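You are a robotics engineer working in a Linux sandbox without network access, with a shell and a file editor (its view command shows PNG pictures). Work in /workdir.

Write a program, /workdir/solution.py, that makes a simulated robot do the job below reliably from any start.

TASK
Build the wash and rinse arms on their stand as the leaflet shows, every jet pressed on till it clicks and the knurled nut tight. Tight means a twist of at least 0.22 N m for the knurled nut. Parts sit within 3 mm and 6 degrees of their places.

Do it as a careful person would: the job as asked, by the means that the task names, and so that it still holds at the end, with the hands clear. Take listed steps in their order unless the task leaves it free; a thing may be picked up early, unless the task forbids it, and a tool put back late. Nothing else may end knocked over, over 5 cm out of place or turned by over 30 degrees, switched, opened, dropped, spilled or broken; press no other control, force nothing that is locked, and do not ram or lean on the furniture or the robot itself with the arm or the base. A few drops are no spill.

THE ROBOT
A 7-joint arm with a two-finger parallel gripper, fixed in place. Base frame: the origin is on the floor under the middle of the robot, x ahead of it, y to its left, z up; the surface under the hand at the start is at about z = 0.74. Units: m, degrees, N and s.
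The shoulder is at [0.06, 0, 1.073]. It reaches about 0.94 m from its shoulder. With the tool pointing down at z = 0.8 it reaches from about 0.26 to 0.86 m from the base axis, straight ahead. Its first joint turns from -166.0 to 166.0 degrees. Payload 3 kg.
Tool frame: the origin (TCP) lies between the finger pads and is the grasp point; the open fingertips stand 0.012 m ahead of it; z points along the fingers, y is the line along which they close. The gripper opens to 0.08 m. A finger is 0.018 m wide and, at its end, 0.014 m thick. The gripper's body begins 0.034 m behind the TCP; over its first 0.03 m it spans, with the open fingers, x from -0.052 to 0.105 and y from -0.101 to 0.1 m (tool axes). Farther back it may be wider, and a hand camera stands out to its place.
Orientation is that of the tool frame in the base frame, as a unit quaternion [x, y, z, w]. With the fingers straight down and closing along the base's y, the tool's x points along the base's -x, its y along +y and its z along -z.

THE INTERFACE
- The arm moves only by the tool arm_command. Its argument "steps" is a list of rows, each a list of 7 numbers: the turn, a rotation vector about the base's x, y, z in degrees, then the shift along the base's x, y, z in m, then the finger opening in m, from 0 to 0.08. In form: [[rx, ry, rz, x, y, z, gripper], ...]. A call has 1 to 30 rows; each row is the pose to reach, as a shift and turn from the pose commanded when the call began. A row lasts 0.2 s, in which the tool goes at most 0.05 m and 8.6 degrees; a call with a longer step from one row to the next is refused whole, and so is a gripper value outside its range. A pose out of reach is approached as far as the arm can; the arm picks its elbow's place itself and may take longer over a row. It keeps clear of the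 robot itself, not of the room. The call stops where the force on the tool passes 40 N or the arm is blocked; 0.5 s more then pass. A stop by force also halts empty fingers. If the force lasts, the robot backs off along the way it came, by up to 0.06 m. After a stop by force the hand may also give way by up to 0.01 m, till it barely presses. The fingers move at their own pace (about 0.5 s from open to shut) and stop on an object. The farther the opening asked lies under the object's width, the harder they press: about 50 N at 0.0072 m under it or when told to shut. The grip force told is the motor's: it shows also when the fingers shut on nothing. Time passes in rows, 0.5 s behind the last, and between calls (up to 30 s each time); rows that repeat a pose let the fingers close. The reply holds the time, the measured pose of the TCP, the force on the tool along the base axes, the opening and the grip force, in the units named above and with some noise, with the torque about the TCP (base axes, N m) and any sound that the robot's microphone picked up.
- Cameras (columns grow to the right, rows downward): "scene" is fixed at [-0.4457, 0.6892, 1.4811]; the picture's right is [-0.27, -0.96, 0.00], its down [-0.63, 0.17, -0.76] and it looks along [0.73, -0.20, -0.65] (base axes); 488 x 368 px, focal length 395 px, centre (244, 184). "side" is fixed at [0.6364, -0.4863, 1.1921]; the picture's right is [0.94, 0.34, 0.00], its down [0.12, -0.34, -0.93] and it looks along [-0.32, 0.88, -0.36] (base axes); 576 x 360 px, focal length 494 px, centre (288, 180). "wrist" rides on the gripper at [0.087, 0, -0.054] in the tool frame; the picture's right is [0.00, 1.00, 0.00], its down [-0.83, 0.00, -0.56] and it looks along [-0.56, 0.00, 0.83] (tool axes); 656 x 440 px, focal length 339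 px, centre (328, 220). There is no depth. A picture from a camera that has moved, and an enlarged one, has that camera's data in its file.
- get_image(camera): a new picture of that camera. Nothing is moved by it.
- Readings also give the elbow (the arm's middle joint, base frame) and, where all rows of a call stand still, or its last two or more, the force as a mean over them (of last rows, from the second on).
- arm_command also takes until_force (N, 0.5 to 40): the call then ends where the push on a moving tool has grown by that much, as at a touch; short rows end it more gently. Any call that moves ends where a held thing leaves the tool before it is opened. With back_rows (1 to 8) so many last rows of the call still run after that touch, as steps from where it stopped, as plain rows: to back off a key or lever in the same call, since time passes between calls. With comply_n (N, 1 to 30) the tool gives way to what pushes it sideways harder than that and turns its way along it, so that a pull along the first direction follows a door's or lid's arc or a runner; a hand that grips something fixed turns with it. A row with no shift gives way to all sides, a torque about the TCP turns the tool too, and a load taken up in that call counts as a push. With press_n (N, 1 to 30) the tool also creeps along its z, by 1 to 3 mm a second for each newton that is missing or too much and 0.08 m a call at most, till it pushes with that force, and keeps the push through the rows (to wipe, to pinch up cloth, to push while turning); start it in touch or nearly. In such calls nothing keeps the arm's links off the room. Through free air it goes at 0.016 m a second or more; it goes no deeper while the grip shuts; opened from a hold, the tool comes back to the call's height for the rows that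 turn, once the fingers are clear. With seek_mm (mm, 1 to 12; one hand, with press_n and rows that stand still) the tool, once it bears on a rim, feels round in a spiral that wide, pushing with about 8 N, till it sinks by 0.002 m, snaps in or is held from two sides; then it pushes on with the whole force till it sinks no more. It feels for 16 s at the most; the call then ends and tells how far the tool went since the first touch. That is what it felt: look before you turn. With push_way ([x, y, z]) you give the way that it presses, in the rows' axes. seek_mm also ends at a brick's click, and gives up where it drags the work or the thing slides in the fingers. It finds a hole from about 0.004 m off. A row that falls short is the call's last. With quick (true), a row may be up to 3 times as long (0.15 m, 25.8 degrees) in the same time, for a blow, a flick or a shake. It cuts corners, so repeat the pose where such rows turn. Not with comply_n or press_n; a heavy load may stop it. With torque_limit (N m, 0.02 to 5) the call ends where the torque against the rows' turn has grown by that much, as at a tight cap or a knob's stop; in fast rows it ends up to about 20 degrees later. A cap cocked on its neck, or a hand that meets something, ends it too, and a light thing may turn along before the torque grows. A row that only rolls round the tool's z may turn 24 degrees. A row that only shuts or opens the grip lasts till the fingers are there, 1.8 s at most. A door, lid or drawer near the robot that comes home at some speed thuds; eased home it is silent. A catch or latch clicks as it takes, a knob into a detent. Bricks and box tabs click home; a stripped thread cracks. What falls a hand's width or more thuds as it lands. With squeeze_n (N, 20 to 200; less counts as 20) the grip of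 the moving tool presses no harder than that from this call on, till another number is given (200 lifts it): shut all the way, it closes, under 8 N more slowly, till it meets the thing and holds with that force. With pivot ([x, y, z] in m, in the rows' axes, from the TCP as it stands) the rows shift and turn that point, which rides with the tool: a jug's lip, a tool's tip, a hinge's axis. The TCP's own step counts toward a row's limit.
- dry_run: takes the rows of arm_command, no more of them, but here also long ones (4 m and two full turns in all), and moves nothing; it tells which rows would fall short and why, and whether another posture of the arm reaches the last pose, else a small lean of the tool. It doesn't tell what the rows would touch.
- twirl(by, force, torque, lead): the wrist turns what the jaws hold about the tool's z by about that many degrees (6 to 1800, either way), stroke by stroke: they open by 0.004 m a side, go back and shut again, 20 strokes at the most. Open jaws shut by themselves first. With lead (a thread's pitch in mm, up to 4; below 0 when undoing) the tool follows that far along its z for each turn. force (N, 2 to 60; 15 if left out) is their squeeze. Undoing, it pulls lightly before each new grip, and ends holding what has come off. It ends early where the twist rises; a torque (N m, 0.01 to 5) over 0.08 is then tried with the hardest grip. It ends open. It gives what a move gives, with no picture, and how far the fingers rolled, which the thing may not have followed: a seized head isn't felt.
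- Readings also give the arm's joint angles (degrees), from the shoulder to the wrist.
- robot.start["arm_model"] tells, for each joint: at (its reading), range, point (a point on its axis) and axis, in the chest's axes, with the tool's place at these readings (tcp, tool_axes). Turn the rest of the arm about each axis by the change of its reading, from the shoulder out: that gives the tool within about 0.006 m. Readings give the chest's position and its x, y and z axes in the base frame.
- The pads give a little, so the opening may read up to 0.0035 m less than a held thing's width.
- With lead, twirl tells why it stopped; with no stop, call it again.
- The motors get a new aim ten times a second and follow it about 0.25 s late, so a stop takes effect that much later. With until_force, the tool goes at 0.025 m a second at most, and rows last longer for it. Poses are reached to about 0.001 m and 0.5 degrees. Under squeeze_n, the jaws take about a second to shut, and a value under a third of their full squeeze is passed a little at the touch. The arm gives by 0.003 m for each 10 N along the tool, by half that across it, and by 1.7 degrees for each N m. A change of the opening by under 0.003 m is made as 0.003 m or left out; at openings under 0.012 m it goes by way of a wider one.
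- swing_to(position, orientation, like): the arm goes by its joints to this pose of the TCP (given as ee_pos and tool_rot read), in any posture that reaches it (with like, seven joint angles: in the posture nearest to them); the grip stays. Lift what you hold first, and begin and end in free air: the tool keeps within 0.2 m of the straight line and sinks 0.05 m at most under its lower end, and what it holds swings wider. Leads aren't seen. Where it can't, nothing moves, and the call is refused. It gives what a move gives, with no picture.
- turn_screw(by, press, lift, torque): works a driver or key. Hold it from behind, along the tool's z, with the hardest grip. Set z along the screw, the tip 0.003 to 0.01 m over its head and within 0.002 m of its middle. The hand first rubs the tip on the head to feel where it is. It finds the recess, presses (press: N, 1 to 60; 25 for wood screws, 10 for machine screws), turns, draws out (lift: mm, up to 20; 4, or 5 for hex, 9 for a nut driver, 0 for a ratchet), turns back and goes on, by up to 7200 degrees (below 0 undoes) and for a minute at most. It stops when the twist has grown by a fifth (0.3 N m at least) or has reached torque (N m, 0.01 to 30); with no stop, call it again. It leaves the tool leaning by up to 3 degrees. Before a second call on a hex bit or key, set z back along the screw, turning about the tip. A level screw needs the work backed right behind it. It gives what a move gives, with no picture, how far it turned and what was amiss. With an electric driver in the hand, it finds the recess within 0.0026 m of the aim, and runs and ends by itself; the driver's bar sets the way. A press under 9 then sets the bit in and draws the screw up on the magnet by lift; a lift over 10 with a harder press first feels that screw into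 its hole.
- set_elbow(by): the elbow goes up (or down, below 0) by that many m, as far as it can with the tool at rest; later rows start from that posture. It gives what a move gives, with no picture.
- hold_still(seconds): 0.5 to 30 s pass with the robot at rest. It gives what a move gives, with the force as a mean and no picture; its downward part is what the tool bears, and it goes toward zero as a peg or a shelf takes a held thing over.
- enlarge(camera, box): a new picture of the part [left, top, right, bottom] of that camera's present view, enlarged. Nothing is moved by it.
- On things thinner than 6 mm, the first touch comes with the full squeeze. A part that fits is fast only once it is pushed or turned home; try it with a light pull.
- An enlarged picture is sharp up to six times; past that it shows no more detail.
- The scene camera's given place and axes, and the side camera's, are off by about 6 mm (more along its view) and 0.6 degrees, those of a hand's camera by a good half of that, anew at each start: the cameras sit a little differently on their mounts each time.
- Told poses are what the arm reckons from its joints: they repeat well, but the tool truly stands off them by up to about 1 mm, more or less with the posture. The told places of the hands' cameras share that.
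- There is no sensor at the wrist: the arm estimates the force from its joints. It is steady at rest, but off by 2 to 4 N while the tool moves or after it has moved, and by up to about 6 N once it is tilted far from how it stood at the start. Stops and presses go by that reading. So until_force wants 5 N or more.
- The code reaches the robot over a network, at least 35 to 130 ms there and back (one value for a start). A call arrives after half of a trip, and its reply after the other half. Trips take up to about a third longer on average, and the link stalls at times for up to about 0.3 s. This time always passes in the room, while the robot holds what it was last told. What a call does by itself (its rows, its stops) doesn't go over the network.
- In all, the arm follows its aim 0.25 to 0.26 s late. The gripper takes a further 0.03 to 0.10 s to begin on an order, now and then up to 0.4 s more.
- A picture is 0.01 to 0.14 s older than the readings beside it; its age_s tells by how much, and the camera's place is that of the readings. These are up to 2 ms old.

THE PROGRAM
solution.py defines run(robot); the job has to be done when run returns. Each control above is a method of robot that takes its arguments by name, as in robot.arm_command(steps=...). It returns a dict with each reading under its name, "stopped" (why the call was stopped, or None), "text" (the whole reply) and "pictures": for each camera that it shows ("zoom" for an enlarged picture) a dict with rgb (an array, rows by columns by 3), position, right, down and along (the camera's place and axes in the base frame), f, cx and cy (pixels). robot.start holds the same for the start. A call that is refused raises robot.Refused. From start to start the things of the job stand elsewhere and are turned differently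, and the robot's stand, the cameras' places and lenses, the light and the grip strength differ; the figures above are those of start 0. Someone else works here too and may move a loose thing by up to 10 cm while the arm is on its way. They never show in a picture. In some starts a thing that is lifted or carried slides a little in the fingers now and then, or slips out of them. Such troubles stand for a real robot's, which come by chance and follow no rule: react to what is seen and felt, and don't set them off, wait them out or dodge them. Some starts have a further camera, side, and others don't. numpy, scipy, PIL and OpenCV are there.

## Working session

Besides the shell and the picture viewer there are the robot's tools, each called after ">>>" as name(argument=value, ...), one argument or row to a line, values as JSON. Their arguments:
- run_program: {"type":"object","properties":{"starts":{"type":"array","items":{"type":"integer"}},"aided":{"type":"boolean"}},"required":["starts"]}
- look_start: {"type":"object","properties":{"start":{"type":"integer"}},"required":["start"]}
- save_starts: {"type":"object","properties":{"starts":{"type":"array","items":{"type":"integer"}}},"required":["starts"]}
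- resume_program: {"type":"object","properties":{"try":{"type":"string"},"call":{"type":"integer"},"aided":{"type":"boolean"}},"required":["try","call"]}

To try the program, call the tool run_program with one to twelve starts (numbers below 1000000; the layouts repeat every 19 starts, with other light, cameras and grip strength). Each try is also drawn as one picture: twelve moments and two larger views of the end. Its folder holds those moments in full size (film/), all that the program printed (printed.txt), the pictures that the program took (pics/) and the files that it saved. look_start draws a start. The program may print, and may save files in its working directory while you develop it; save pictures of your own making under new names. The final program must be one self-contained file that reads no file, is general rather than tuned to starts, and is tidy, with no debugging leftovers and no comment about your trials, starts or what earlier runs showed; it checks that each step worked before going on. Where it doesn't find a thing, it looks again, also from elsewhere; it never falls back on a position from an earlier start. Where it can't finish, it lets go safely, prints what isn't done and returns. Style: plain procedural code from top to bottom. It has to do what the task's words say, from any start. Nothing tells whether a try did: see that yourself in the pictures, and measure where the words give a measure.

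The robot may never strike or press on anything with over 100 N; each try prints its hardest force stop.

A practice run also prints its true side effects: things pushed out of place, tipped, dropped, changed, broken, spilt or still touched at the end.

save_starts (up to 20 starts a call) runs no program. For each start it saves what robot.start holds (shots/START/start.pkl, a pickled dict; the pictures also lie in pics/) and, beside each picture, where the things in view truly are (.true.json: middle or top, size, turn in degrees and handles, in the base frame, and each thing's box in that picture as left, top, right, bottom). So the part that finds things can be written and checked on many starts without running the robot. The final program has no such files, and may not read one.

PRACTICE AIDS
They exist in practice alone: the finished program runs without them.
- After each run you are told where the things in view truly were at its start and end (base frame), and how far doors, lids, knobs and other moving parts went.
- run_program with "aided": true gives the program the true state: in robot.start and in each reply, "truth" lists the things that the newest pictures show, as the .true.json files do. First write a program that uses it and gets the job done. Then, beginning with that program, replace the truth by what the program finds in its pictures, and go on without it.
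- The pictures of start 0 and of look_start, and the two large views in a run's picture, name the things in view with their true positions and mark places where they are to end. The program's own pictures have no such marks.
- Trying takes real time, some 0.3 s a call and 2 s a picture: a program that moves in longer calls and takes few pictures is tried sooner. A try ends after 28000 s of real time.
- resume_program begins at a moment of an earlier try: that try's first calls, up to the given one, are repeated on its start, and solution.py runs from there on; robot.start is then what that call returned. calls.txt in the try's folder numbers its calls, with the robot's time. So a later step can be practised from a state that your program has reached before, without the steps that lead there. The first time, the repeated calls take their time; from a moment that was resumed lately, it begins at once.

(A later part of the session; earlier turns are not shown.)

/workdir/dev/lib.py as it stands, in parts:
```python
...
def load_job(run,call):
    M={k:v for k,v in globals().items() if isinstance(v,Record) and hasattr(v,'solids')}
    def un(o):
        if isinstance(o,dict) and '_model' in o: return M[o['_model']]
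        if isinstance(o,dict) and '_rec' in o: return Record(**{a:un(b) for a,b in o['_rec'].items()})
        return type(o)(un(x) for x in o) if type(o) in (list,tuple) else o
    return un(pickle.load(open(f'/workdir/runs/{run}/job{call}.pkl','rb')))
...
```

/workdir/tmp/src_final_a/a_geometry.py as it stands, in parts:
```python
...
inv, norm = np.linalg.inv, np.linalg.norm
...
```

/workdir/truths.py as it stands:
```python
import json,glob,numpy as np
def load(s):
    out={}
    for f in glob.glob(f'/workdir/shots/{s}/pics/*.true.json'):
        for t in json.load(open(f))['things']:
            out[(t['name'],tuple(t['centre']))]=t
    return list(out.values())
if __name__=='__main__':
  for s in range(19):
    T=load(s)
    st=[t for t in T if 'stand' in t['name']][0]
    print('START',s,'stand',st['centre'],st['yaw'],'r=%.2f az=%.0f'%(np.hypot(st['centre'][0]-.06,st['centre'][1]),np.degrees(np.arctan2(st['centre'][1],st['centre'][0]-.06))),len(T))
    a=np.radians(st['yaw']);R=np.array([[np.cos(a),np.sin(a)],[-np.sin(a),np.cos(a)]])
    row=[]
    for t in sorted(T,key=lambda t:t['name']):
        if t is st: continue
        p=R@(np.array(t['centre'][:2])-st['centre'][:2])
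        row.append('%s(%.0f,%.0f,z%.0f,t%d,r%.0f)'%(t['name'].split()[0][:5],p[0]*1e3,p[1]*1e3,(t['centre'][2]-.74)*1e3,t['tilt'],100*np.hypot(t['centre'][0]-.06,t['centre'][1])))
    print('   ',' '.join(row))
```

>>> run_program(
  starts=[2015,2016,2022,2025,2027,2029,2032,2017,2031,2014,2019,2020],
)

```text
start 2015: the program ran to its end; ended at 1382 s after 926 calls; force stops 0; side effects: none; picture: runs/040_start2015/film.png
truly, at the start (base frame, m): spray arm stand middle [0.478, 0.327, 0.792], turned -36.0 degrees; thrust washer middle [0.403, 0.587, 0.758], turned -45.0 degrees; long wash arm middle [0.228, 0.585, 0.76], turned 45.0 degrees; spacer bush middle [0.684, 0.241, 0.759], turned 129.0 degrees; short rinse arm middle [0.726, 0.087, 0.758], turned 45.0 degrees; thrust washer middle [0.728, 0.262, 0.758], turned -45.0 degrees; black wash jet middle [0.141, 0.592, 0.749], turned -159.0 degrees; black wash jet middle [0.274, 0.492, 0.757], turned 104.0 degrees; black wash jet middle [0.267, 0.349, 0.749], turned 122.0 degrees; black wash jet middle [0.162, 0.412, 0.757], turned -145.0 degrees; black wash jet middle [0.219, 0.484, 0.757], turned -31.0 degrees; black wash jet middle [0.353, 0.466, 0.749], turned -133.0 degrees; red drive jet middle [0.232, 0.685, 0.749], turned -73.0 degrees; red drive jet middle [0.377, 0.648, 0.757], turned 156.0 degrees; blue rinse jet middle [0.819, 0.11, 0.748], turned -43.0 degrees; blue rinse jet middle [0.771, 0.06, 0.748], turned -134.0 degrees
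truly, at the end (base frame, m): spray arm stand middle [0.478, 0.327, 0.792], turned -36.0 degrees; thrust washer middle [0.478, 0.326, 0.828], turned -115.0 degrees; long wash arm middle [0.478, 0.327, 0.787], turned -36.0 degrees; spacer bush middle [0.478, 0.327, 0.802], turned 107.0 degrees; short rinse arm middle [0.478, 0.326, 0.823], turned 54.0 degrees; thrust washer middle [0.478, 0.327, 0.772], turned -86.0 degrees; black wash jet middle [0.387, 0.393, 0.801], turned 57.0 degrees; black wash jet middle [0.57, 0.26, 0.801], turned 126.0 degrees; black wash jet middle [0.543, 0.28, 0.801], turned -175.0 degrees; black wash jet middle [0.414, 0.374, 0.801], turned 42.0 degrees; black wash jet middle [0.44, 0.354, 0.801], turned 160.0 degrees; black wash jet middle [0.516, 0.299, 0.801], turned -125.0 degrees; red drive jet middle [0.359, 0.414, 0.801], turned 129.0 degrees; red drive jet middle [0.598, 0.24, 0.801], turned -160.0 degrees; blue rinse jet middle [0.417, 0.241, 0.835], turned 139.0 degrees; blue rinse jet middle [0.446, 0.281, 0.835], turned 51.0 degrees
All parts are on, and the nut is tight.

start 2016: the program ran to its end; ended at 1316 s after 850 calls; force stops 0; side effects: none; picture: runs/040_start2016/film.png
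truly, at the start (base frame, m): spray arm stand middle [0.348, 0.416, 0.792], turned -41.0 degrees; thrust washer middle [0.262, 0.658, 0.758], turned -45.0 degrees; long wash arm middle [0.087, 0.655, 0.76], turned 45.0 degrees; spacer bush middle [0.562, 0.25, 0.759], turned 146.0 degrees; short rinse arm middle [0.58, 0.162, 0.758], turned 47.0 degrees; thrust washer middle [0.576, 0.337, 0.758], turned -43.0 degrees; black wash jet middle [0.125, 0.541, 0.757], turned 55.0 degrees; black wash jet middle [0.083, 0.584, 0.757], turned -29.0 degrees; black wash jet middle [0.189, 0.511, 0.749], turned 41.0 degrees; black wash jet middle [-0.01, 0.659, 0.749], turned 171.0 degrees; black wash jet middle [0.007, 0.48, 0.749], turned 69.0 degrees; black wash jet middle [0.154, 0.625, 0.757], turned -162.0 degrees; red drive jet middle [0.3, 0.755, 0.749], turned -161.0 degrees; red drive jet middle [0.217, 0.711, 0.757], turned 65.0 degrees; blue rinse jet middle [0.579, 0.055, 0.748], turned 60.0 degrees; blue rinse jet middle [0.385, 0.177, 0.756], turned 42.0 degrees
truly, at the end (base frame, m): spray arm stand middle [0.384, 0.453, 0.792], turned -39.0 degrees; thrust washer middle [0.384, 0.453, 0.828], turned -112.0 degrees; long wash arm middle [0.385, 0.452, 0.787], turned 141.0 degrees; spacer bush middle [0.384, 0.453, 0.802], turned 123.0 degrees; short rinse arm middle [0.384, 0.452, 0.823], turned 51.0 degrees; thrust washer middle [0.385, 0.453, 0.772], turned -75.0 degrees; black wash jet middle [0.421, 0.423, 0.801], turned 55.0 degrees; black wash jet middle [0.348, 0.482, 0.801], turned 173.0 degrees; black wash jet middle [0.472, 0.381, 0.801], turned 56.0 degrees; black wash jet middle [0.297, 0.524, 0.801], turned 8.0 degrees; black wash jet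 middle [0.323, 0.503, 0.801], turned -171.0 degrees; black wash jet middle [0.447, 0.402, 0.801], turned -149.0 degrees; red drive jet middle [0.27, 0.546, 0.801], turned 61.0 degrees; red drive jet middle [0.499, 0.359, 0.801], turned 69.0 degrees; blue rinse jet middle [0.317, 0.371, 0.835], turned 116.0 degrees; blue rinse jet middle [0.45, 0.534, 0.835], turned -178.0 degrees
All parts are on, and the nut is tight.

start 2022: the program ran to its end; ended at 1483 s after 934 calls; force stops 0; side effects: none; picture: runs/040_start2022/film.png
truly, at the start (base frame, m): spray arm stand middle [0.651, 0.143, 0.792], turned -86.0 degrees; thrust washer middle [0.75, 0.38, 0.758], turned -90.0 degrees; long wash arm middle [0.625, 0.502, 0.76], turned 0.0 degrees; spacer bush middle [0.67, -0.106, 0.759], turned 45.0 degrees; short rinse arm middle [0.62, -0.196, 0.758], turned 3.0 degrees; thrust washer middle [0.739, -0.069, 0.758], turned -87.0 degrees; black wash jet middle [0.462, 0.44, 0.757], turned 22.0 degrees; black wash jet middle [0.646, 0.427, 0.757], turned 39.0 degrees; black wash jet middle [0.687, 0.316, 0.749], turned -114.0 degrees; black wash jet middle [0.466, 0.345, 0.757], turned 43.0 degrees; black wash jet middle [0.526, 0.554, 0.749], turned 76.0 degrees; black wash jet middle [0.533, 0.353, 0.757], turned 160.0 degrees; red drive jet middle [0.749, 0.555, 0.749], turned -98.0 degrees; red drive jet middle [0.723, 0.425, 0.757], turned -52.0 degrees; blue rinse jet middle [0.449, -0.008, 0.748], turned -89.0 degrees; blue rinse jet middle [0.447, -0.077, 0.756], turned 144.0 degrees
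truly, at the end (base frame, m): spray arm stand middle [0.651, 0.143, 0.792], turned -86.0 degrees; thrust washer middle [0.651, 0.143, 0.828], turned -156.0 degrees; long wash arm middle [0.651, 0.143, 0.787], turned -86.0 degrees; spacer bush middle [0.651, 0.144, 0.802], turned 16.0 degrees; short rinse arm middle [0.65, 0.143, 0.823], turned 4.0 degrees; thrust washer middle [0.651, 0.143, 0.772], turned -128.0 degrees; black wash jet middle [0.646, 0.223, 0.801], turned -138.0 degrees; black wash jet middle [0.648, 0.19, 0.801], turned -123.0 degrees; black wash jet middle [0.655, 0.096, 0.801], turned 74.0 degrees; black wash jet middle [0.659, 0.031, 0.801], turned 38.0 degrees; black wash jet middle [0.644, 0.256, 0.801], turned -73.0 degrees; black wash jet middle [0.657, 0.064, 0.801], turned 157.0 degrees; red drive jet middle [0.642, 0.291, 0.801], turned 121.0 degrees; red drive jet middle [0.661, -0.004, 0.801], turned -49.0 degrees; blue rinse jet middle [0.705, 0.147, 0.835], turned 110.0 degrees; blue rinse jet middle [0.755, 0.151, 0.835], turned -30.0 degrees
All parts are on, and the nut is tight.

start 2025: the program ran to its end; ended at 1085 s after 768 calls; force stops 0; side effects: none; picture: runs/040_start2025/film.png
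truly, at the start (base frame, m): spray arm stand middle [0.427, 0.51, 0.792], turned -44.0 degrees; thrust washer middle [0.368, 0.764, 0.758], turned -45.0 degrees; long wash arm middle [0.205, 0.758, 0.76], turned 49.0 degrees; spacer bush middle [0.778, 0.441, 0.751], turned 139.0 degrees; short rinse arm middle [0.661, 0.167, 0.757], turned 61.0 degrees; thrust washer middle [0.693, 0.438, 0.758], turned -45.0 degrees; black wash jet middle [0.173, 0.641, 0.757], turned -97.0 degrees; black wash jet middle [0.203, 0.545, 0.757], turned -109.0 degrees; black wash jet middle [0.148, 0.549, 0.749], turned -96.0 degrees; black wash jet middle [0.26, 0.612, 0.757], turned 77.0 degrees; black wash jet middle [0.288, 0.635, 0.757], turned 23.0 degrees; black wash jet middle [0.223, 0.673, 0.757], turned 88.0 degrees; red drive jet middle [0.168, 0.846, 0.749], turned 57.0 degrees; red drive jet middle [0.39, 0.804, 0.757], turned -166.0 degrees; blue rinse jet middle [0.557, 0.192, 0.756], turned 53.0 degrees; blue rinse jet middle [0.481, 0.235, 0.756], turned 80.0 degrees
truly, at the end (base frame, m): spray arm stand middle [0.427, 0.51, 0.792], turned -44.0 degrees; long wash arm middle [0.427, 0.51, 0.787], turned -45.0 degrees; spacer bush middle [0.778, 0.441, 0.751], turned 139.0 degrees; short rinse arm middle [0.661, 0.167, 0.757], turned 61.0 degrees; thrust washer middle [0.693, 0.438, 0.758], turned -45.0 degrees; black wash jet middle [0.347, 0.59, 0.801], turned 117.0 degrees; black wash jet middle [0.507, 0.431, 0.801], turned -114.0 degrees; black wash jet middle [0.37, 0.566, 0.801], turned -165.0 degrees; black wash jet middle [0.484, 0.454, 0.801], turned 90.0 degrees; black wash jet middle [0.461, 0.477, 0.801], turned -28.0 degrees; black wash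 jet middle [0.394, 0.543, 0.801], turned -56.0 degrees; red drive jet middle [0.191, 0.933, 0.749], turned 56.0 degrees; red drive jet middle [0.532, 0.406, 0.8], turned -111.0 degrees; blue rinse jet middle [0.557, 0.192, 0.756], turned 53.0 degrees; blue rinse jet middle [0.481, 0.235, 0.756], turned 80.0 degrees; blue rinse jet middle [0.617, 0.254, 0.756], turned -56.0 degrees
Step 10: the red jet has been moved
Step 10: the fingers can't get at the red jet
Step 10: the fingers can't get at the red jet
Step 10: the fingers can't get at the red jet
Step 10: the fingers can't get at the red jet
Step 10: the fingers can't get at the red jet
Step 10: the fingers can't get at the red jet
Step 10: the fingers can't get at the red jet
Step 10: the fingers can't get at the red jet
Step 10: the fingers can't get at the red jet
Not done: red jet, bush, short arm, blue jet, blue jet, blue jet, blue jet, washer, nut

start 2027: the program ran to its end; ended at 1310 s after 844 calls; force stops 0; side effects: none; picture: runs/040_start2027/film.png
truly, at the start (base frame, m): spray arm stand middle [0.354, 0.406, 0.792], turned -40.0 degrees; thrust washer middle [0.297, 0.693, 0.758], turned -45.0 degrees; long wash arm middle [0.122, 0.691, 0.76], turned 45.0 degrees; spacer bush middle [0.577, 0.463, 0.751], turned 141.0 degrees; short rinse arm middle [0.576, 0.115, 0.758], turned 16.0 degrees; thrust washer middle [0.622, 0.368, 0.758], turned -45.0 degrees; black wash jet middle [0.108, 0.557, 0.757], turned 28.0 degrees; black wash jet middle [0.191, 0.539, 0.757], turned 172.0 degrees; black wash jet middle [0.185, 0.66, 0.757], turned -142.0 degrees; black wash jet middle [0.105, 0.602, 0.757], turned -37.0 degrees; black wash jet middle [0.264, 0.614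, 0.757], turned 142.0 degrees; black wash jet middle [0.104, 0.49, 0.757], turned -104.0 degrees; red drive jet middle [0.079, 0.794, 0.749], turned -40.0 degrees; red drive jet middle [0.237, 0.726, 0.757], turned 70.0 degrees; blue rinse jet middle [0.488, 0.227, 0.756], turned 145.0 degrees; blue rinse jet middle [0.528, 0.314, 0.756], turned 78.0 degrees
truly, at the end (base frame, m): spray arm stand middle [0.354, 0.406, 0.792], turned -40.0 degrees; thrust washer middle [0.354, 0.406, 0.828], turned -112.0 degrees; long wash arm middle [0.354, 0.406, 0.787], turned -40.0 degrees; spacer bush middle [0.353, 0.406, 0.802], turned 94.0 degrees; short rinse arm middle [0.353, 0.405, 0.823], turned 51.0 degrees; thrust washer middle [0.353, 0.406, 0.772], turned -76.0 degrees; black wash jet middle [0.317, 0.436, 0.801], turned -134.0 degrees; black wash jet middle [0.39, 0.376, 0.801], turned 172.0 degrees; black wash jet middle [0.292, 0.457, 0.801], turned 66.0 degrees; black wash jet middle [0.266, 0.478, 0.801], turned 172.0 degrees; black wash jet middle [0.415, 0.355, 0.801], turned 148.0 degrees; black wash jet middle [0.441, 0.334, 0.801], turned -113.0 degrees; red drive jet middle [0.24, 0.501, 0.801], turned 163.0 degrees; red drive jet middle [0.467, 0.312, 0.801], turned 73.0 degrees; blue rinse jet middle [0.42, 0.487, 0.835], turned -65.0 degrees; blue rinse jet middle [0.287, 0.324, 0.835], turned 50.0 degrees
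All parts are on, and the nut is tight.

start 2029: the program ran to its end; ended at 1348 s after 864 calls; force stops 0; side effects: none; picture: runs/040_start2029/film.png
truly, at the start (base frame, m): spray arm stand middle [0.426, 0.535, 0.792], turned -46.0 degrees; thrust washer middle [0.332, 0.799, 0.758], turned -45.0 degrees; long wash arm middle [0.158, 0.797, 0.76], turned 45.0 degrees; spacer bush middle [0.736, 0.498, 0.751], turned 86.0 degrees; short rinse arm middle [0.582, 0.288, 0.758], turned 48.0 degrees; thrust washer middle [0.658, 0.474, 0.758], turned -45.0 degrees; black wash jet middle [0.268, 0.691, 0.757], turned 153.0 degrees; black wash jet middle [0.205, 0.701, 0.757], turned -136.0 degrees; black wash jet middle [0.245, 0.638, 0.749], turned -78.0 degrees; black wash jet middle [0.169, 0.565, 0.749], turned 151.0 degrees; black wash jet middle [0.215, 0.75, 0.757], turned -58.0 degrees; black wash jet middle [0.148, 0.7, 0.757], turned -169.0 degrees; red drive jet middle [0.269, 0.819, 0.757], turned 137.0 degrees; red drive jet middle [0.276, 0.743, 0.757], turned -45.0 degrees; blue rinse jet middle [0.771, 0.275, 0.748], turned -137.0 degrees; blue rinse jet middle [0.438, 0.296, 0.756], turned -43.0 degrees
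truly, at the end (base frame, m): spray arm stand middle [0.426, 0.535, 0.792], turned -46.0 degrees; thrust washer middle [0.426, 0.535, 0.828], turned -87.0 degrees; long wash arm middle [0.425, 0.535, 0.787], turned -45.0 degrees; spacer bush middle [0.426, 0.534, 0.802], turned 76.0 degrees; short rinse arm middle [0.425, 0.534, 0.823], turned 45.0 degrees; thrust washer middle [0.426, 0.535, 0.772], turned -88.0 degrees; black wash jet middle [0.481, 0.478, 0.801], turned 156.0 degrees; black wash jet middle [0.392, 0.569, 0.801], turned 37.0 degrees; black wash jet middle [0.458, 0.502, 0.801], turned -75.0 degrees; black wash jet middle [0.505, 0.455, 0.801], turned 152.0 degrees; black wash jet middle [0.369, 0.592, 0.801], turned 146.0 degrees; black wash jet middle [0.346, 0.616, 0.801], turned 36.0 degrees; red drive jet middle [0.322, 0.641, 0.801], turned 45.0 degrees; red drive jet middle [0.529, 0.43, 0.801], turned -47.0 degrees; blue rinse jet middle [0.351, 0.46, 0.835], turned 145.0 degrees; blue rinse jet middle [0.5, 0.608, 0.835], turned 147.0 degrees
All parts are on, and the nut is tight.

start 2032: the program ran to its end; ended at 1508 s after 999 calls; force stops 0; side effects: none; picture: runs/040_start2032/film.png
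truly, at the start (base frame, m): spray arm stand middle [0.5, 0.347, 0.792], turned -53.0 degrees; thrust washer middle [0.403, 0.587, 0.758], turned -45.0 degrees; long wash arm middle [0.228, 0.585, 0.76], turned 45.0 degrees; spacer bush middle [0.812, 0.265, 0.751], turned -158.0 degrees; short rinse arm middle [0.767, 0.052, 0.758], turned -117.0 degrees; thrust washer middle [0.733, 0.246, 0.758], turned -48.0 degrees; black wash jet middle [0.132, 0.559, 0.749], turned -66.0 degrees; black wash jet middle [0.165, 0.614, 0.749], turned -13.0 degrees; black wash jet middle [0.358, 0.488, 0.757], turned -36.0 degrees; black wash jet middle [0.28, 0.458, 0.757], turned -42.0 degrees; black wash jet middle [0.426, 0.509, 0.749], turned 168.0 degrees; black wash jet middle [0.163, 0.439, 0.757], turned -20.0 degrees; red drive jet middle [0.216, 0.704, 0.749], turned 8.0 degrees; red drive jet middle [0.361, 0.65, 0.757], turned -173.0 degrees; blue rinse jet middle [0.609, 0.085, 0.756], turned -9.0 degrees; blue rinse jet middle [0.571, -0.014, 0.756], turned -45.0 degrees
truly, at the end (base frame, m): spray arm stand middle [0.499, 0.347, 0.792], turned -53.0 degrees; thrust washer middle [0.499, 0.347, 0.772], turned -135.0 degrees; long wash arm middle [0.5, 0.347, 0.787], turned -52.0 degrees; spacer bush middle [0.499, 0.347, 0.802], turned 168.0 degrees; short rinse arm middle [0.499, 0.347, 0.823], turned -142.0 degrees; thrust washer middle [0.499, 0.347, 0.828], turned -74.0 degrees; black wash jet middle [0.451, 0.41, 0.801], turned 124.0 degrees; black wash jet middle [0.43, 0.436, 0.801], turned -19.0 degrees; black wash jet middle [0.529, 0.31, 0.801], turned -28.0 degrees; black wash jet middle [0.569, 0.258, 0.801], turned -40.0 degrees; black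 wash jet middle [0.471, 0.384, 0.801], turned 0.0 degrees; black wash jet middle [0.549, 0.284, 0.801], turned -69.0 degrees; red drive jet middle [0.409, 0.464, 0.801], turned -145.0 degrees; red drive jet middle [0.591, 0.23, 0.801], turned -157.0 degrees; blue rinse jet middle [0.456, 0.313, 0.835], turned -75.0 degrees; blue rinse jet middle [0.416, 0.282, 0.835], turned 56.0 degrees
Step 1: the part left the fingers
Step 4: the black jet has been moved
All parts are on, and the nut is tight.

start 2017: the program ran to its end; ended at 1340 s after 871 calls; force stops 0; side effects: none; picture: runs/040_start2017/film.png
truly, at the start (base frame, m): spray arm stand middle [0.413, 0.404, 0.792], turned -45.0 degrees; thrust washer middle [0.332, 0.658, 0.758], turned -45.0 degrees; long wash arm middle [0.158, 0.656, 0.76], turned 45.0 degrees; spacer bush middle [0.705, 0.294, 0.759], turned -28.0 degrees; short rinse arm middle [0.655, 0.158, 0.758], turned 45.0 degrees; thrust washer middle [0.658, 0.332, 0.758], turned -45.0 degrees; black wash jet middle [0.165, 0.534, 0.757], turned -52.0 degrees; black wash jet middle [0.245, 0.606, 0.757], turned 143.0 degrees; black wash jet middle [0.294, 0.576, 0.757], turned 33.0 degrees; black wash jet middle [0.189, 0.431, 0.749], turned 47.0 degrees; black wash jet middle [0.19, 0.497, 0.757], turned 23.0 degrees; black wash jet middle [0.192, 0.558, 0.757], turned 118.0 degrees; red drive jet middle [0.299, 0.725, 0.757], turned 127.0 degrees; red drive jet middle [0.351, 0.756, 0.749], turned -7.0 degrees; blue rinse jet middle [0.704, 0.13, 0.748], turned -120.0 degrees; blue rinse jet middle [0.484, 0.105, 0.756], turned -18.0 degrees
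truly, at the end (base frame, m): spray arm stand middle [0.451, 0.448, 0.792], turned -46.0 degrees; thrust washer middle [0.45, 0.448, 0.828], turned -114.0 degrees; long wash arm middle [0.45, 0.448, 0.787], turned -46.0 degrees; spacer bush middle [0.451, 0.449, 0.802], turned -69.0 degrees; short rinse arm middle [0.45, 0.448, 0.823], turned 45.0 degrees; thrust washer middle [0.45, 0.449, 0.772], turned -89.0 degrees; black wash jet middle [0.371, 0.529, 0.801], turned 157.0 degrees; black wash jet middle [0.506, 0.391, 0.801], turned 155.0 degrees; black wash jet middle [0.483, 0.415, 0.801], turned 41.0 degrees; black wash jet middle [0.529, 0.368, 0.801], turned 54.0 degrees; black wash jet middle [0.417, 0.482, 0.801], turned -129.0 degrees; black wash jet middle [0.394, 0.505, 0.801], turned -79.0 degrees; red drive jet middle [0.554, 0.343, 0.801], turned 121.0 degrees; red drive jet middle [0.347, 0.554, 0.801], turned -78.0 degrees; blue rinse jet middle [0.376, 0.374, 0.835], turned -99.0 degrees; blue rinse jet middle [0.411, 0.409, 0.835], turned -33.0 degrees
All parts are on, and the nut is tight.

start 2031: the program ran to its end; ended at 1353 s after 905 calls; force stops 0; side effects: none; picture: runs/040_start2031/film.png
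truly, at the start (base frame, m): spray arm stand middle [0.416, 0.402, 0.792], turned -48.0 degrees; thrust washer middle [0.332, 0.658, 0.758], turned -45.0 degrees; long wash arm middle [0.158, 0.656, 0.76], turned 45.0 degrees; spacer bush middle [0.727, 0.279, 0.759], turned 45.0 degrees; short rinse arm middle [0.623, 0.116, 0.758], turned 49.0 degrees; thrust washer middle [0.647, 0.336, 0.758], turned -44.0 degrees; black wash jet middle [0.208, 0.592, 0.757], turned 33.0 degrees; black wash jet middle [0.218, 0.449, 0.749], turned -88.0 degrees; black wash jet middle [0.035, 0.603, 0.749], turned -60.0 degrees; black wash jet middle [0.219, 0.536, 0.757], turned 65.0 degrees; black wash jet middle [0.175, 0.445, 0.757], turned -22.0 degrees; black wash jet middle [0.25, 0.493, 0.749], turned 47.0 degrees; red drive jet middle [0.369, 0.74, 0.749], turned 126.0 degrees; red drive jet middle [0.257, 0.685, 0.757], turned 74.0 degrees; blue rinse jet middle [0.618, 0.198, 0.756], turned -123.0 degrees; blue rinse jet middle [0.505, 0.198, 0.756], turned 51.0 degrees
truly, at the end (base frame, m): spray arm stand middle [0.416, 0.402, 0.792], turned -48.0 degrees; thrust washer middle [0.415, 0.402, 0.828], turned -116.0 degrees; long wash arm middle [0.416, 0.402, 0.787], turned -47.0 degrees; spacer bush middle [0.416, 0.402, 0.802], turned 13.0 degrees; short rinse arm middle [0.415, 0.401, 0.823], turned 43.0 degrees; thrust washer middle [0.415, 0.402, 0.772], turned -90.0 degrees; black wash jet middle [0.384, 0.436, 0.801], turned -129.0 degrees; black wash jet middle [0.448, 0.367, 0.801], turned -157.0 degrees; black wash jet middle [0.339, 0.485, 0.801], turned 148.0 degrees; black wash jet middle [0.47, 0.343, 0.801], turned 65.0 degrees; black wash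 jet middle [0.492, 0.319, 0.801], turned -30.0 degrees; black wash jet middle [0.362, 0.461, 0.801], turned -128.0 degrees; red drive jet middle [0.316, 0.511, 0.801], turned -8.0 degrees; red drive jet middle [0.516, 0.293, 0.801], turned 68.0 degrees; blue rinse jet middle [0.375, 0.364, 0.835], turned -173.0 degrees; blue rinse jet middle [0.456, 0.439, 0.835], turned -112.0 degrees
All parts are on, and the nut is tight.

start 2014: the program ran to its end; ended at 1531 s after 969 calls; force stops 0; side effects: none; picture: runs/040_start2014/film.png
truly, at the start (base frame, m): spray arm stand middle [0.333, 0.476, 0.792], turned -48.0 degrees; thrust washer middle [0.261, 0.728, 0.758], turned -45.0 degrees; long wash arm middle [0.066, 0.726, 0.76], turned -133.0 degrees; spacer bush middle [0.518, 0.387, 0.759], turned -73.0 degrees; short rinse arm middle [0.685, 0.263, 0.758], turned -160.0 degrees; thrust washer middle [0.587, 0.403, 0.758], turned -45.0 degrees; black wash jet middle [0.054, 0.628, 0.757], turned -33.0 degrees; black wash jet middle [0.049, 0.537, 0.757], turned 19.0 degrees; black wash jet middle [-0.011, 0.569, 0.749], turned -14.0 degrees; black wash jet middle [0.112, 0.57, 0.757], turned 57.0 degrees; black wash jet middle [0.175, 0.548, 0.749], turned -75.0 degrees; black wash jet middle [0.219, 0.611, 0.749], turned 45.0 degrees; red drive jet middle [0.223, 0.776, 0.757], turned -160.0 degrees; red drive jet middle [0.152, 0.715, 0.757], turned 7.0 degrees; blue rinse jet middle [0.469, 0.33, 0.756], turned 45.0 degrees; blue rinse jet middle [0.48, 0.367, 0.748], turned 22.0 degrees
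truly, at the end (base frame, m): spray arm stand middle [0.333, 0.476, 0.792], turned -48.0 degrees; thrust washer middle [0.333, 0.475, 0.772], turned -117.0 degrees; long wash arm middle [0.333, 0.476, 0.787], turned 132.0 degrees; spacer bush middle [0.333, 0.476, 0.802], turned -81.0 degrees; short rinse arm middle [0.333, 0.475, 0.823], turned -138.0 degrees; thrust washer middle [0.333, 0.476, 0.828], turned -79.0 degrees; black wash jet middle [0.279, 0.536, 0.801], turned 161.0 degrees; black wash jet middle [0.301, 0.511, 0.801], turned -175.0 degrees; black wash jet middle [0.257, 0.56, 0.801], turned 111.0 degrees; black wash jet middle [0.408, 0.392, 0.801], turned 46.0 degrees; black wash jet middle [0.364, 0.441, 0.801], turned 129.0 degrees; black wash jet middle [0.386, 0.417, 0.801], turned -123.0 degrees; red drive jet middle [0.234, 0.586, 0.801], turned 57.0 degrees; red drive jet middle [0.432, 0.366, 0.801], turned -6.0 degrees; blue rinse jet middle [0.411, 0.545, 0.835], turned -115.0 degrees; blue rinse jet middle [0.374, 0.512, 0.835], turned 21.0 degrees
Step 4: the part left the fingers
All parts are on, and the nut is tight.

start 2019: the program ran to its end; ended at 1452 s after 980 calls; force stops 0; side effects: none; picture: runs/040_start2019/film.png
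truly, at the start (base frame, m): spray arm stand middle [0.389, 0.434, 0.792], turned -46.0 degrees; thrust washer middle [0.297, 0.693, 0.758], turned -45.0 degrees; long wash arm middle [0.078, 0.685, 0.76], turned -153.0 degrees; spacer bush middle [0.694, 0.359, 0.759], turned -27.0 degrees; short rinse arm middle [0.672, 0.212, 0.758], turned 29.0 degrees; thrust washer middle [0.622, 0.368, 0.758], turned -45.0 degrees; black wash jet middle [0.179, 0.578, 0.757], turned 34.0 degrees; black wash jet middle [0.301, 0.599, 0.749], turned 152.0 degrees; black wash jet middle [0.125, 0.571, 0.757], turned 101.0 degrees; black wash jet middle [0.156, 0.445, 0.749], turned -75.0 degrees; black wash jet middle [0.113, 0.513, 0.757], turned 68.0 degrees; black wash jet middle [0.227, 0.571, 0.757], turned 140.0 degrees; red drive jet middle [0.326, 0.806, 0.749], turned -61.0 degrees; red drive jet middle [0.26, 0.73, 0.757], turned 103.0 degrees; blue rinse jet middle [0.477, 0.265, 0.756], turned -177.0 degrees; blue rinse jet middle [0.538, 0.132, 0.756], turned 131.0 degrees
truly, at the end (base frame, m): spray arm stand middle [0.389, 0.434, 0.792], turned -46.0 degrees; thrust washer middle [0.389, 0.435, 0.828], turned -111.0 degrees; long wash arm middle [0.389, 0.434, 0.787], turned 134.0 degrees; spacer bush middle [0.389, 0.434, 0.802], turned -52.0 degrees; short rinse arm middle [0.389, 0.434, 0.823], turned 44.0 degrees; thrust washer middle [0.389, 0.435, 0.772], turned -85.0 degrees; black wash jet middle [0.356, 0.468, 0.801], turned -122.0 degrees; black wash jet middle [0.422, 0.401, 0.801], turned -129.0 degrees; black wash jet middle [0.31, 0.515, 0.801], turned -50.0 degrees; black wash jet middle [0.468, 0.353, 0.801], turned 59.0 degrees; black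 wash jet middle [0.333, 0.491, 0.801], turned -90.0 degrees; black wash jet middle [0.445, 0.377, 0.801], turned 142.0 degrees; red drive jet middle [0.286, 0.54, 0.801], turned -162.0 degrees; red drive jet middle [0.492, 0.328, 0.801], turned 103.0 degrees; blue rinse jet middle [0.428, 0.472, 0.835], turned 30.0 degrees; blue rinse jet middle [0.349, 0.395, 0.835], turned -170.0 degrees
All parts are on, and the nut is tight.

start 2020: the program ran to its end; ended at 1422 s after 933 calls; force stops 0; side effects: none; picture: runs/040_start2020/film.png
truly, at the start (base frame, m): spray arm stand middle [0.605, 0.152, 0.792], turned -92.0 degrees; thrust washer middle [0.75, 0.38, 0.758], turned -90.0 degrees; long wash arm middle [0.625, 0.502, 0.76], turned 0.0 degrees; spacer bush middle [0.685, -0.06, 0.759], turned -66.0 degrees; short rinse arm middle [0.609, -0.195, 0.758], turned -4.0 degrees; thrust washer middle [0.742, -0.082, 0.758], turned -94.0 degrees; black wash jet middle [0.714, 0.317, 0.749], turned -179.0 degrees; black wash jet middle [0.605, 0.345, 0.757], turned -151.0 degrees; black wash jet middle [0.428, 0.354, 0.749], turned 113.0 degrees; black wash jet middle [0.619, 0.552, 0.749], turned 135.0 degrees; black wash jet middle [0.53, 0.376, 0.757], turned 73.0 degrees; black wash jet middle [0.506, 0.33, 0.749], turned 106.0 degrees; red drive jet middle [0.682, 0.608, 0.749], turned -6.0 degrees; red drive jet middle [0.84, 0.376, 0.749], turned -5.0 degrees; blue rinse jet middle [0.581, -0.019, 0.749], turned 119.0 degrees; blue rinse jet middle [0.575, -0.123, 0.756], turned -76.0 degrees
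truly, at the end (base frame, m): spray arm stand middle [0.605, 0.152, 0.792], turned -92.0 degrees; thrust washer middle [0.605, 0.152, 0.828], turned -158.0 degrees; long wash arm middle [0.605, 0.152, 0.787], turned -92.0 degrees; spacer bush middle [0.605, 0.152, 0.802], turned -81.0 degrees; short rinse arm middle [0.604, 0.152, 0.823], turned -1.0 degrees; thrust washer middle [0.605, 0.152, 0.772], turned -124.0 degrees; black wash jet middle [0.602, 0.072, 0.801], turned 165.0 degrees; black wash jet middle [0.603, 0.105, 0.801], turned -112.0 degrees; black wash jet middle [0.608, 0.232, 0.801], turned -69.0 degrees; black wash jet middle [0.609, 0.265, 0.801], turned -5.0 degrees; black wash jet middle [0.607, 0.199, 0.801], turned -80.0 degrees; black wash jet middle [0.601, 0.039, 0.801], turned 94.0 degrees; red drive jet middle [0.61, 0.3, 0.801], turned 151.0 degrees; red drive jet middle [0.6, 0.004, 0.801], turned 10.0 degrees; blue rinse jet middle [0.659, 0.15, 0.835], turned -123.0 degrees; blue rinse jet middle [0.549, 0.153, 0.835], turned -151.0 degrees
All parts are on, and the nut is tight.
```

```bash
cd /workdir && grep -h SHORT runs/040*/log.txt | head; grep -h -A1 "   twirl" runs/040_start2015/log.txt | cut -c1-150; sed -n '/STEP 10/,$p' runs/040_start2025/log.txt | cut -c1-190 | head -32; python3 - <<'E'
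exec(open('/workdir/dev/lib.py').read())
import re
n=sorted(int(re.findall(r'job(\d+)',f)[0]) for f in glob.glob('/workdir/runs/040_start2025/job*.pkl'))
job=load_job('040_start2025',n[-1]); print(n, job.arm.shoulder, job.table)
for p in ((168,846,749),(191,933,749)): print(norm(np.array(p)-job.arm.shoulder))
print(job.arm.points, job.arm.tool[:3,3])
E
```

```text
187   286    SHORT set_elbow n: row 1 [ 13.   2.  73. 116.  -3.  63. -30.]
262   398    SHORT set_elbow n: row 1 [ 16.   2.  70. 116.  -2.  63.  72.]
627   905    SHORT set_elbow n: row 1 [ -1.   2.  59. 116.  -2.  63. -45.]
326   446    SHORT set_elbow n: row 1 [ 11.   2.  66. 116.  -2.  63. -56.]
595   802    SHORT set_elbow n: row 1 [ 88.  13. -87. 116.  14.  64.  34.]
318   439    SHORT set_elbow n: row 1 [ 12.  12.  87. 116. -14.  64. -48.]
548   754    SHORT set_elbow n: row 1 [111.  13. -87. 116.  14.  64.  36.]
240   328    SHORT set_elbow n: row 1 [-37.  -2. 110. 116.   3.  63. -66.]
247   340    SHORT set_elbow n: row 1 [-48.  -1. 135. 116.   1.  63. -51.]
638   886    SHORT set_elbow n: row 1 [ 118.   -5. -100.  116.   -6.   63.   50.]
889  1189    twirl 1080.0 7 [ 37.  18.   1. 132.  -2.  30.  92.]
896  1262  seated 0.53 [ 0.4 -0.1  3.9  0.8 -0.5 -0. ] d064
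900  1269    twirl 1080.0 7 [ 60.  20. -21. 131.  15.  31.  80.]
907  1343  seated 0.56 [ 0.4 -0.3  0.1  0.8 -0.2  0.1] d065
911  1350    twirl 22.0 2 [ 43.  19.  -5. 131.   3.  30. -65.]
911  1350    < twirl  the twist at the wrist rose to the torque asked for z106.0 [-0.5, 0.3, 2.3] 22.0
396   543 STEP 10 red jet [-148.     0.    17.5]
402   551  match red jet 2 False 0.86+0.25 [-420.4   54.9   10.7] lean 0 
402   551  grasp cost 28 [-77.3 -20.    0.1] [-0.5  0.   6.2] open 34 True  9 cpu 1.2
406   556 SETBACK the red jet has been moved
411   561   track False 0.36 2 [-1.2 -1.1  0.7 -0.   0.  -0.1]
417   566   swing True [ 62.   1.  -8. 116.   0.  63.  -0.] to [ 56.  -7.  -0. 120.  -0.  75.   0.]
418   566 stand found [423.7 508.3 739.2] 0.51
421   570   track True 0.45 2 [ 2.3  1.6  0.2 -0.   0.   0.1]
435   589    SHORT set_elbow n: row 1 [-31.  -5.  99. 116.   6.  63.  36.]
436   594   swing True [-27. -12.  92. 116.  14.  64.  30.] to [ 29.  10.   1. 104.  -0.  66.  30.]
442   600 survey sho(406,-81) red(-460,133) blu(313,-136) blu(322,-94) blu(314,-48) blu(231,-158) nut(185,-144) was(238,142) bus(296,184)
442   600 STEP 10 red jet [-148.     0.    17.5]
449   614  match red jet 2 False 0.72+0.35 [-464.5  135.    10.2] lean 1 
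449   614 SETBACK the fingers can't get at the red jet
457   623    SHORT set_elbow n: row 1 [ 49.   1.  30. 116.  -0.  63. -26.]
458   626   swing True [ 49.   1.  30. 116.  -0.  63. -26.] to [ 49.  -8.   3. 122.   1.  74.  -0.]
459   626 stand found [424.8 509.3 739.3] 0.51
462   630   track True 0.36 2 [ 1.5  0.2  0.3 -0.   0.   0.2]
474   646    SHORT set_elbow n: row 1 [ -3.   4.  77. 116.  -5.  63.  57.]
475   649   swing True [ -3.   4.  77. 116.  -5.  63.  57.] to [ 71.  10.   3. 104.  -1.  66.  61.]
483   659 survey sho(406,-81) red(-462,133) blu(314,-136) blu(324,-94) blu(314,-48) blu(230,-158) nut(184,-144) was(240,140) bus(296,188)
483   659 STEP 10 red jet [-148.     0.    17.5]
490   672  match red jet 2 False 0.81+0.36 [-464.9  135.    10.1] lean 0 
490   672 SETBACK the fingers can't get at the red jet
495   681   track True 0.36 2 [-0.1 -0.1  0.  -0.   0.   0.1]
509   698    SHORT set_elbow n: row 1 [-48.  -2. 124. 116.   1.  63.  66.]
510   704   swing True [-21. -11.  93. 116.  12.  64.  58.] to [ 31.  10.   2. 104.  -0.  66.  53.]
516   710 survey sho(405,-81) red(-460,134) blu(314,-136) blu(324,-94) blu(314,-48) blu(230,-158) nut(184,-146) was(240,142) bus(294,184)
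516   710 STEP 10 red jet [-148.     0.    17.5]
523   724  match red jet 2 False 0.76+0.33 [-464.7  135.8    9.8] lean 1 
523   724 SETBACK the fingers can't get at the red jet
528   733   track False 0.36 2 [-0.9 -0.4 -0.1 -0.   0.  -0.4]
[67, 97, 127, 164, 201, 238, 276, 314, 354, 396, 442, 483, 516, 559, 599, 632, 675, 716, 759] [  59.9    0.  1072.9] 739.6776368978605
912.311799770232
996.2868161327841
[[ 60.    0.    0. ]
 [ 60.    0.    0. ]
 [ 60.3   2.3 316. ]
 [ 71.5  84.  315.4]
 [118.5 426.6 129.1]
 [118.5 426.6 129.1]
 [130.4 513.5  21.9]] [130.3 513.2 -78.1]
```

View /workdir/runs/040_start2025/film.png

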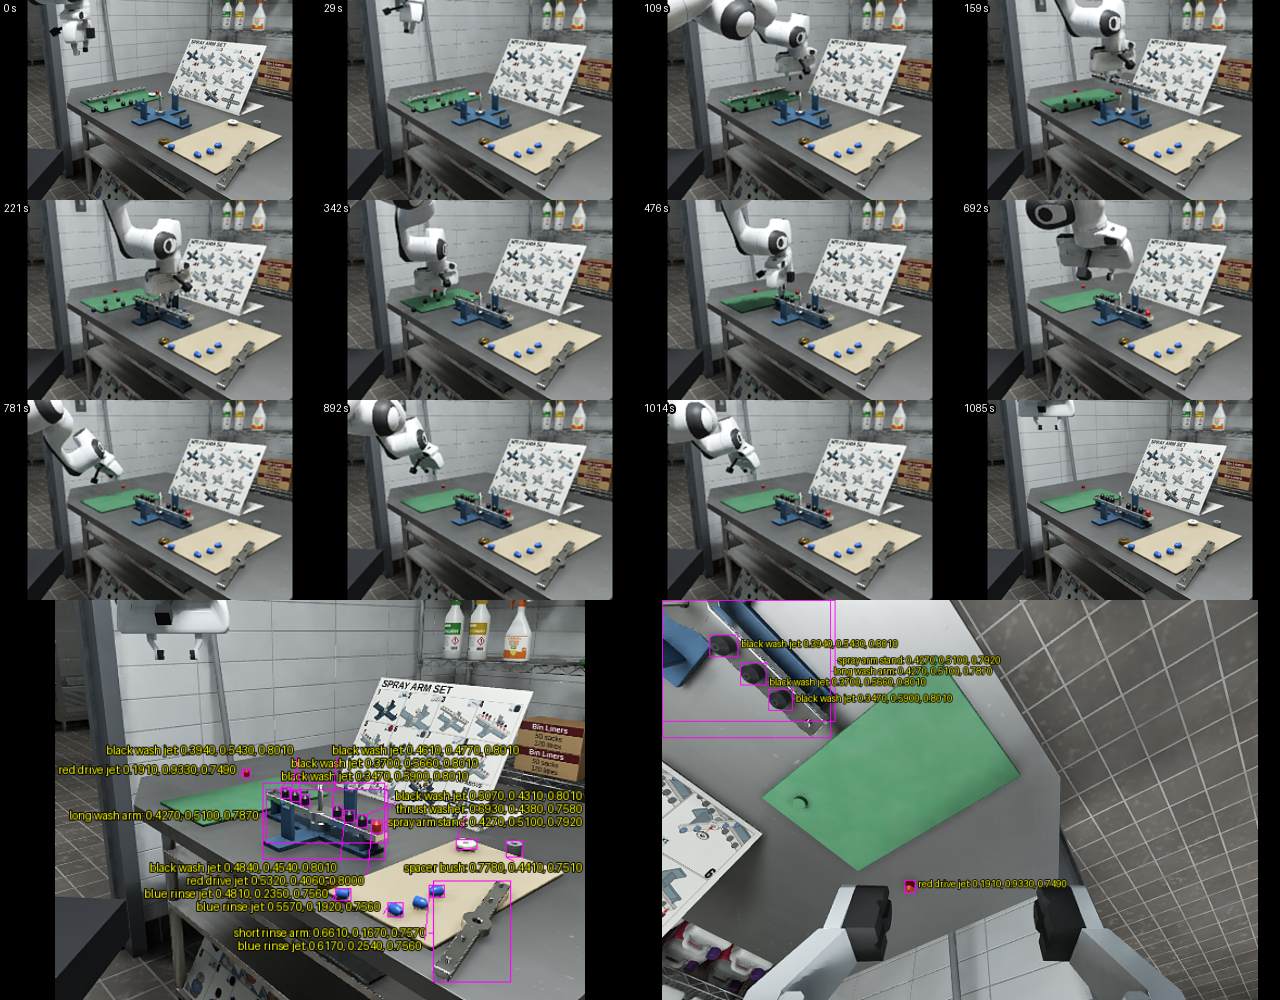

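```bash
cd /workdir && for f in runs/0{2[4-9],30,32,40}*/log.txt; do grep -q "left the fingers" $f || continue; python3 - $f <<'E'
import sys,re
L=open(sys.argv[1]).read().split('\n')
for i,l in enumerate(L):
    if 'left the fingers' in l:
        m=[x for x in L[:i] if ' match ' in x][-1]; p=[x for x in L[:i] if ' picked ' in x][-1:] or ['0 0']
        nxt=[x for x in L[i:] if ' match ' in x][:1] or ['']
        f=lambda s: re.sub(r'\s+',' ',(re.findall(r'\[.*?\] lean \d+',s) or [''])[0])
        print(sys.argv[1][5:18], m.split('match ')[1][:9], 'match@',m.split()[1],'picked@',p[0].split()[1],'lost@',l.split()[1], f(m),'->',f(nxt[0]), '|', re.sub(r'\s+',' ',L[i-1])[8:50])
E
done; grep -c "" runs/029_start25/log.txt; grep -A12 "left the fingers" runs/029_start25/log.txt | grep -e survey -e match -e SETB | cut -c1-200 | head -5
```

```text
027_start5/lo long arm  match@ 169 picked@ 142 lost@ 180 [-396.5 -50.1 16.6] lean 1 -> [-399. -51.7 16.3] lean 1 | < arm_command row 5: the held thing left t
027_start5/lo blue jet  match@ 945 picked@ 956 lost@ 959 [253.7 -52.4 15.7] lean 90 -> [258.6 -52.1 16. ] lean 90 | < arm_command row 10: the held thing left 
028_start17/l washer 2  match@ 161 picked@ 171 lost@ 173 [204.4 127.2 18.6] lean 1 -> [211.7 -68.7 15.4] lean 90 | < arm_command thud row 4: the held thing l
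029_start15/l blue jet  match@ 1122 picked@ 1135 lost@ 1138 [ 180.5 -155.8 15.6] lean 90 -> [ 341.1 -160. 15.8] lean 90 |  < arm_command thud row 9: the held thing 
029_start25/l black jet match@ 673 picked@ 683 lost@ 685 [-400.2 4.4 9.9] lean 0 -> [-569.2 72. 8.7] lean 90 | < arm_command row 4: the held thing left t
030_start27/l short arm match@ 735 picked@ 745 lost@ 746 [336.6 -53.4 14.2] lean 0 -> [323.2 -43.6 14.3] lean 1 | < arm_command row 3: the held thing left t
030_start27/l nut 2 Fal match@ 1242 picked@ 1216 lost@ 1251 [246.4 -57.6 16.1] lean 2 -> [242.9 -55.6 16.5] lean 1 |  < arm_command row 5: the held thing left 
030_start35/l nut 2 Fal match@ 1236 picked@ 1246 lost@ 1248 [202.1 -2.3 15.9] lean 0 -> [317.9 -59.8 15.7] lean 179 |  < arm_command row 4: the held thing left 
040_start2014 black jet match@ 354 picked@ 368 lost@ 371 [-177. 5.4 8.9] lean 86 -> [-252.9 -49. 16.9] lean 90 | < arm_command row 10: the held thing left 
040_start2032 black jet match@ 93 picked@ 108 lost@ 112 [-173.2 40.2 9. ] lean 91 -> [234.7 -23.6 16.5] lean 1 | < arm_command thud row 14: the held thing 
205
479   685 SETBACK the part left the fingers
503   720 survey sho(347,14|0.57) red(-456,62|0.81) red(-230,226|0.56) blu(276,-20|0.98) blu(272,-104|0.95) blu(226,-96|0.95) blu(288,106|0.92) nut(272,32|0.78) bla(-564,70|0.17) was(-234,142|0.68) bu
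519   745  match black jet 2 False 0.77+0.09 [-569.2   72.     8.7] lean 90 
519   745 SETBACK the fingers can't get at the black jet
546   781 survey sho(347,14|0.64) red(-456,60|0.87) red(-230,226|0.30) blu(276,-21|0.94) blu(226,-97|0.94) blu(272,-105|0.93) blu(288,105|0.81) nut(272,31|0.75) bla(-566,72|0.44) was(-232,144|0.63) bu
```

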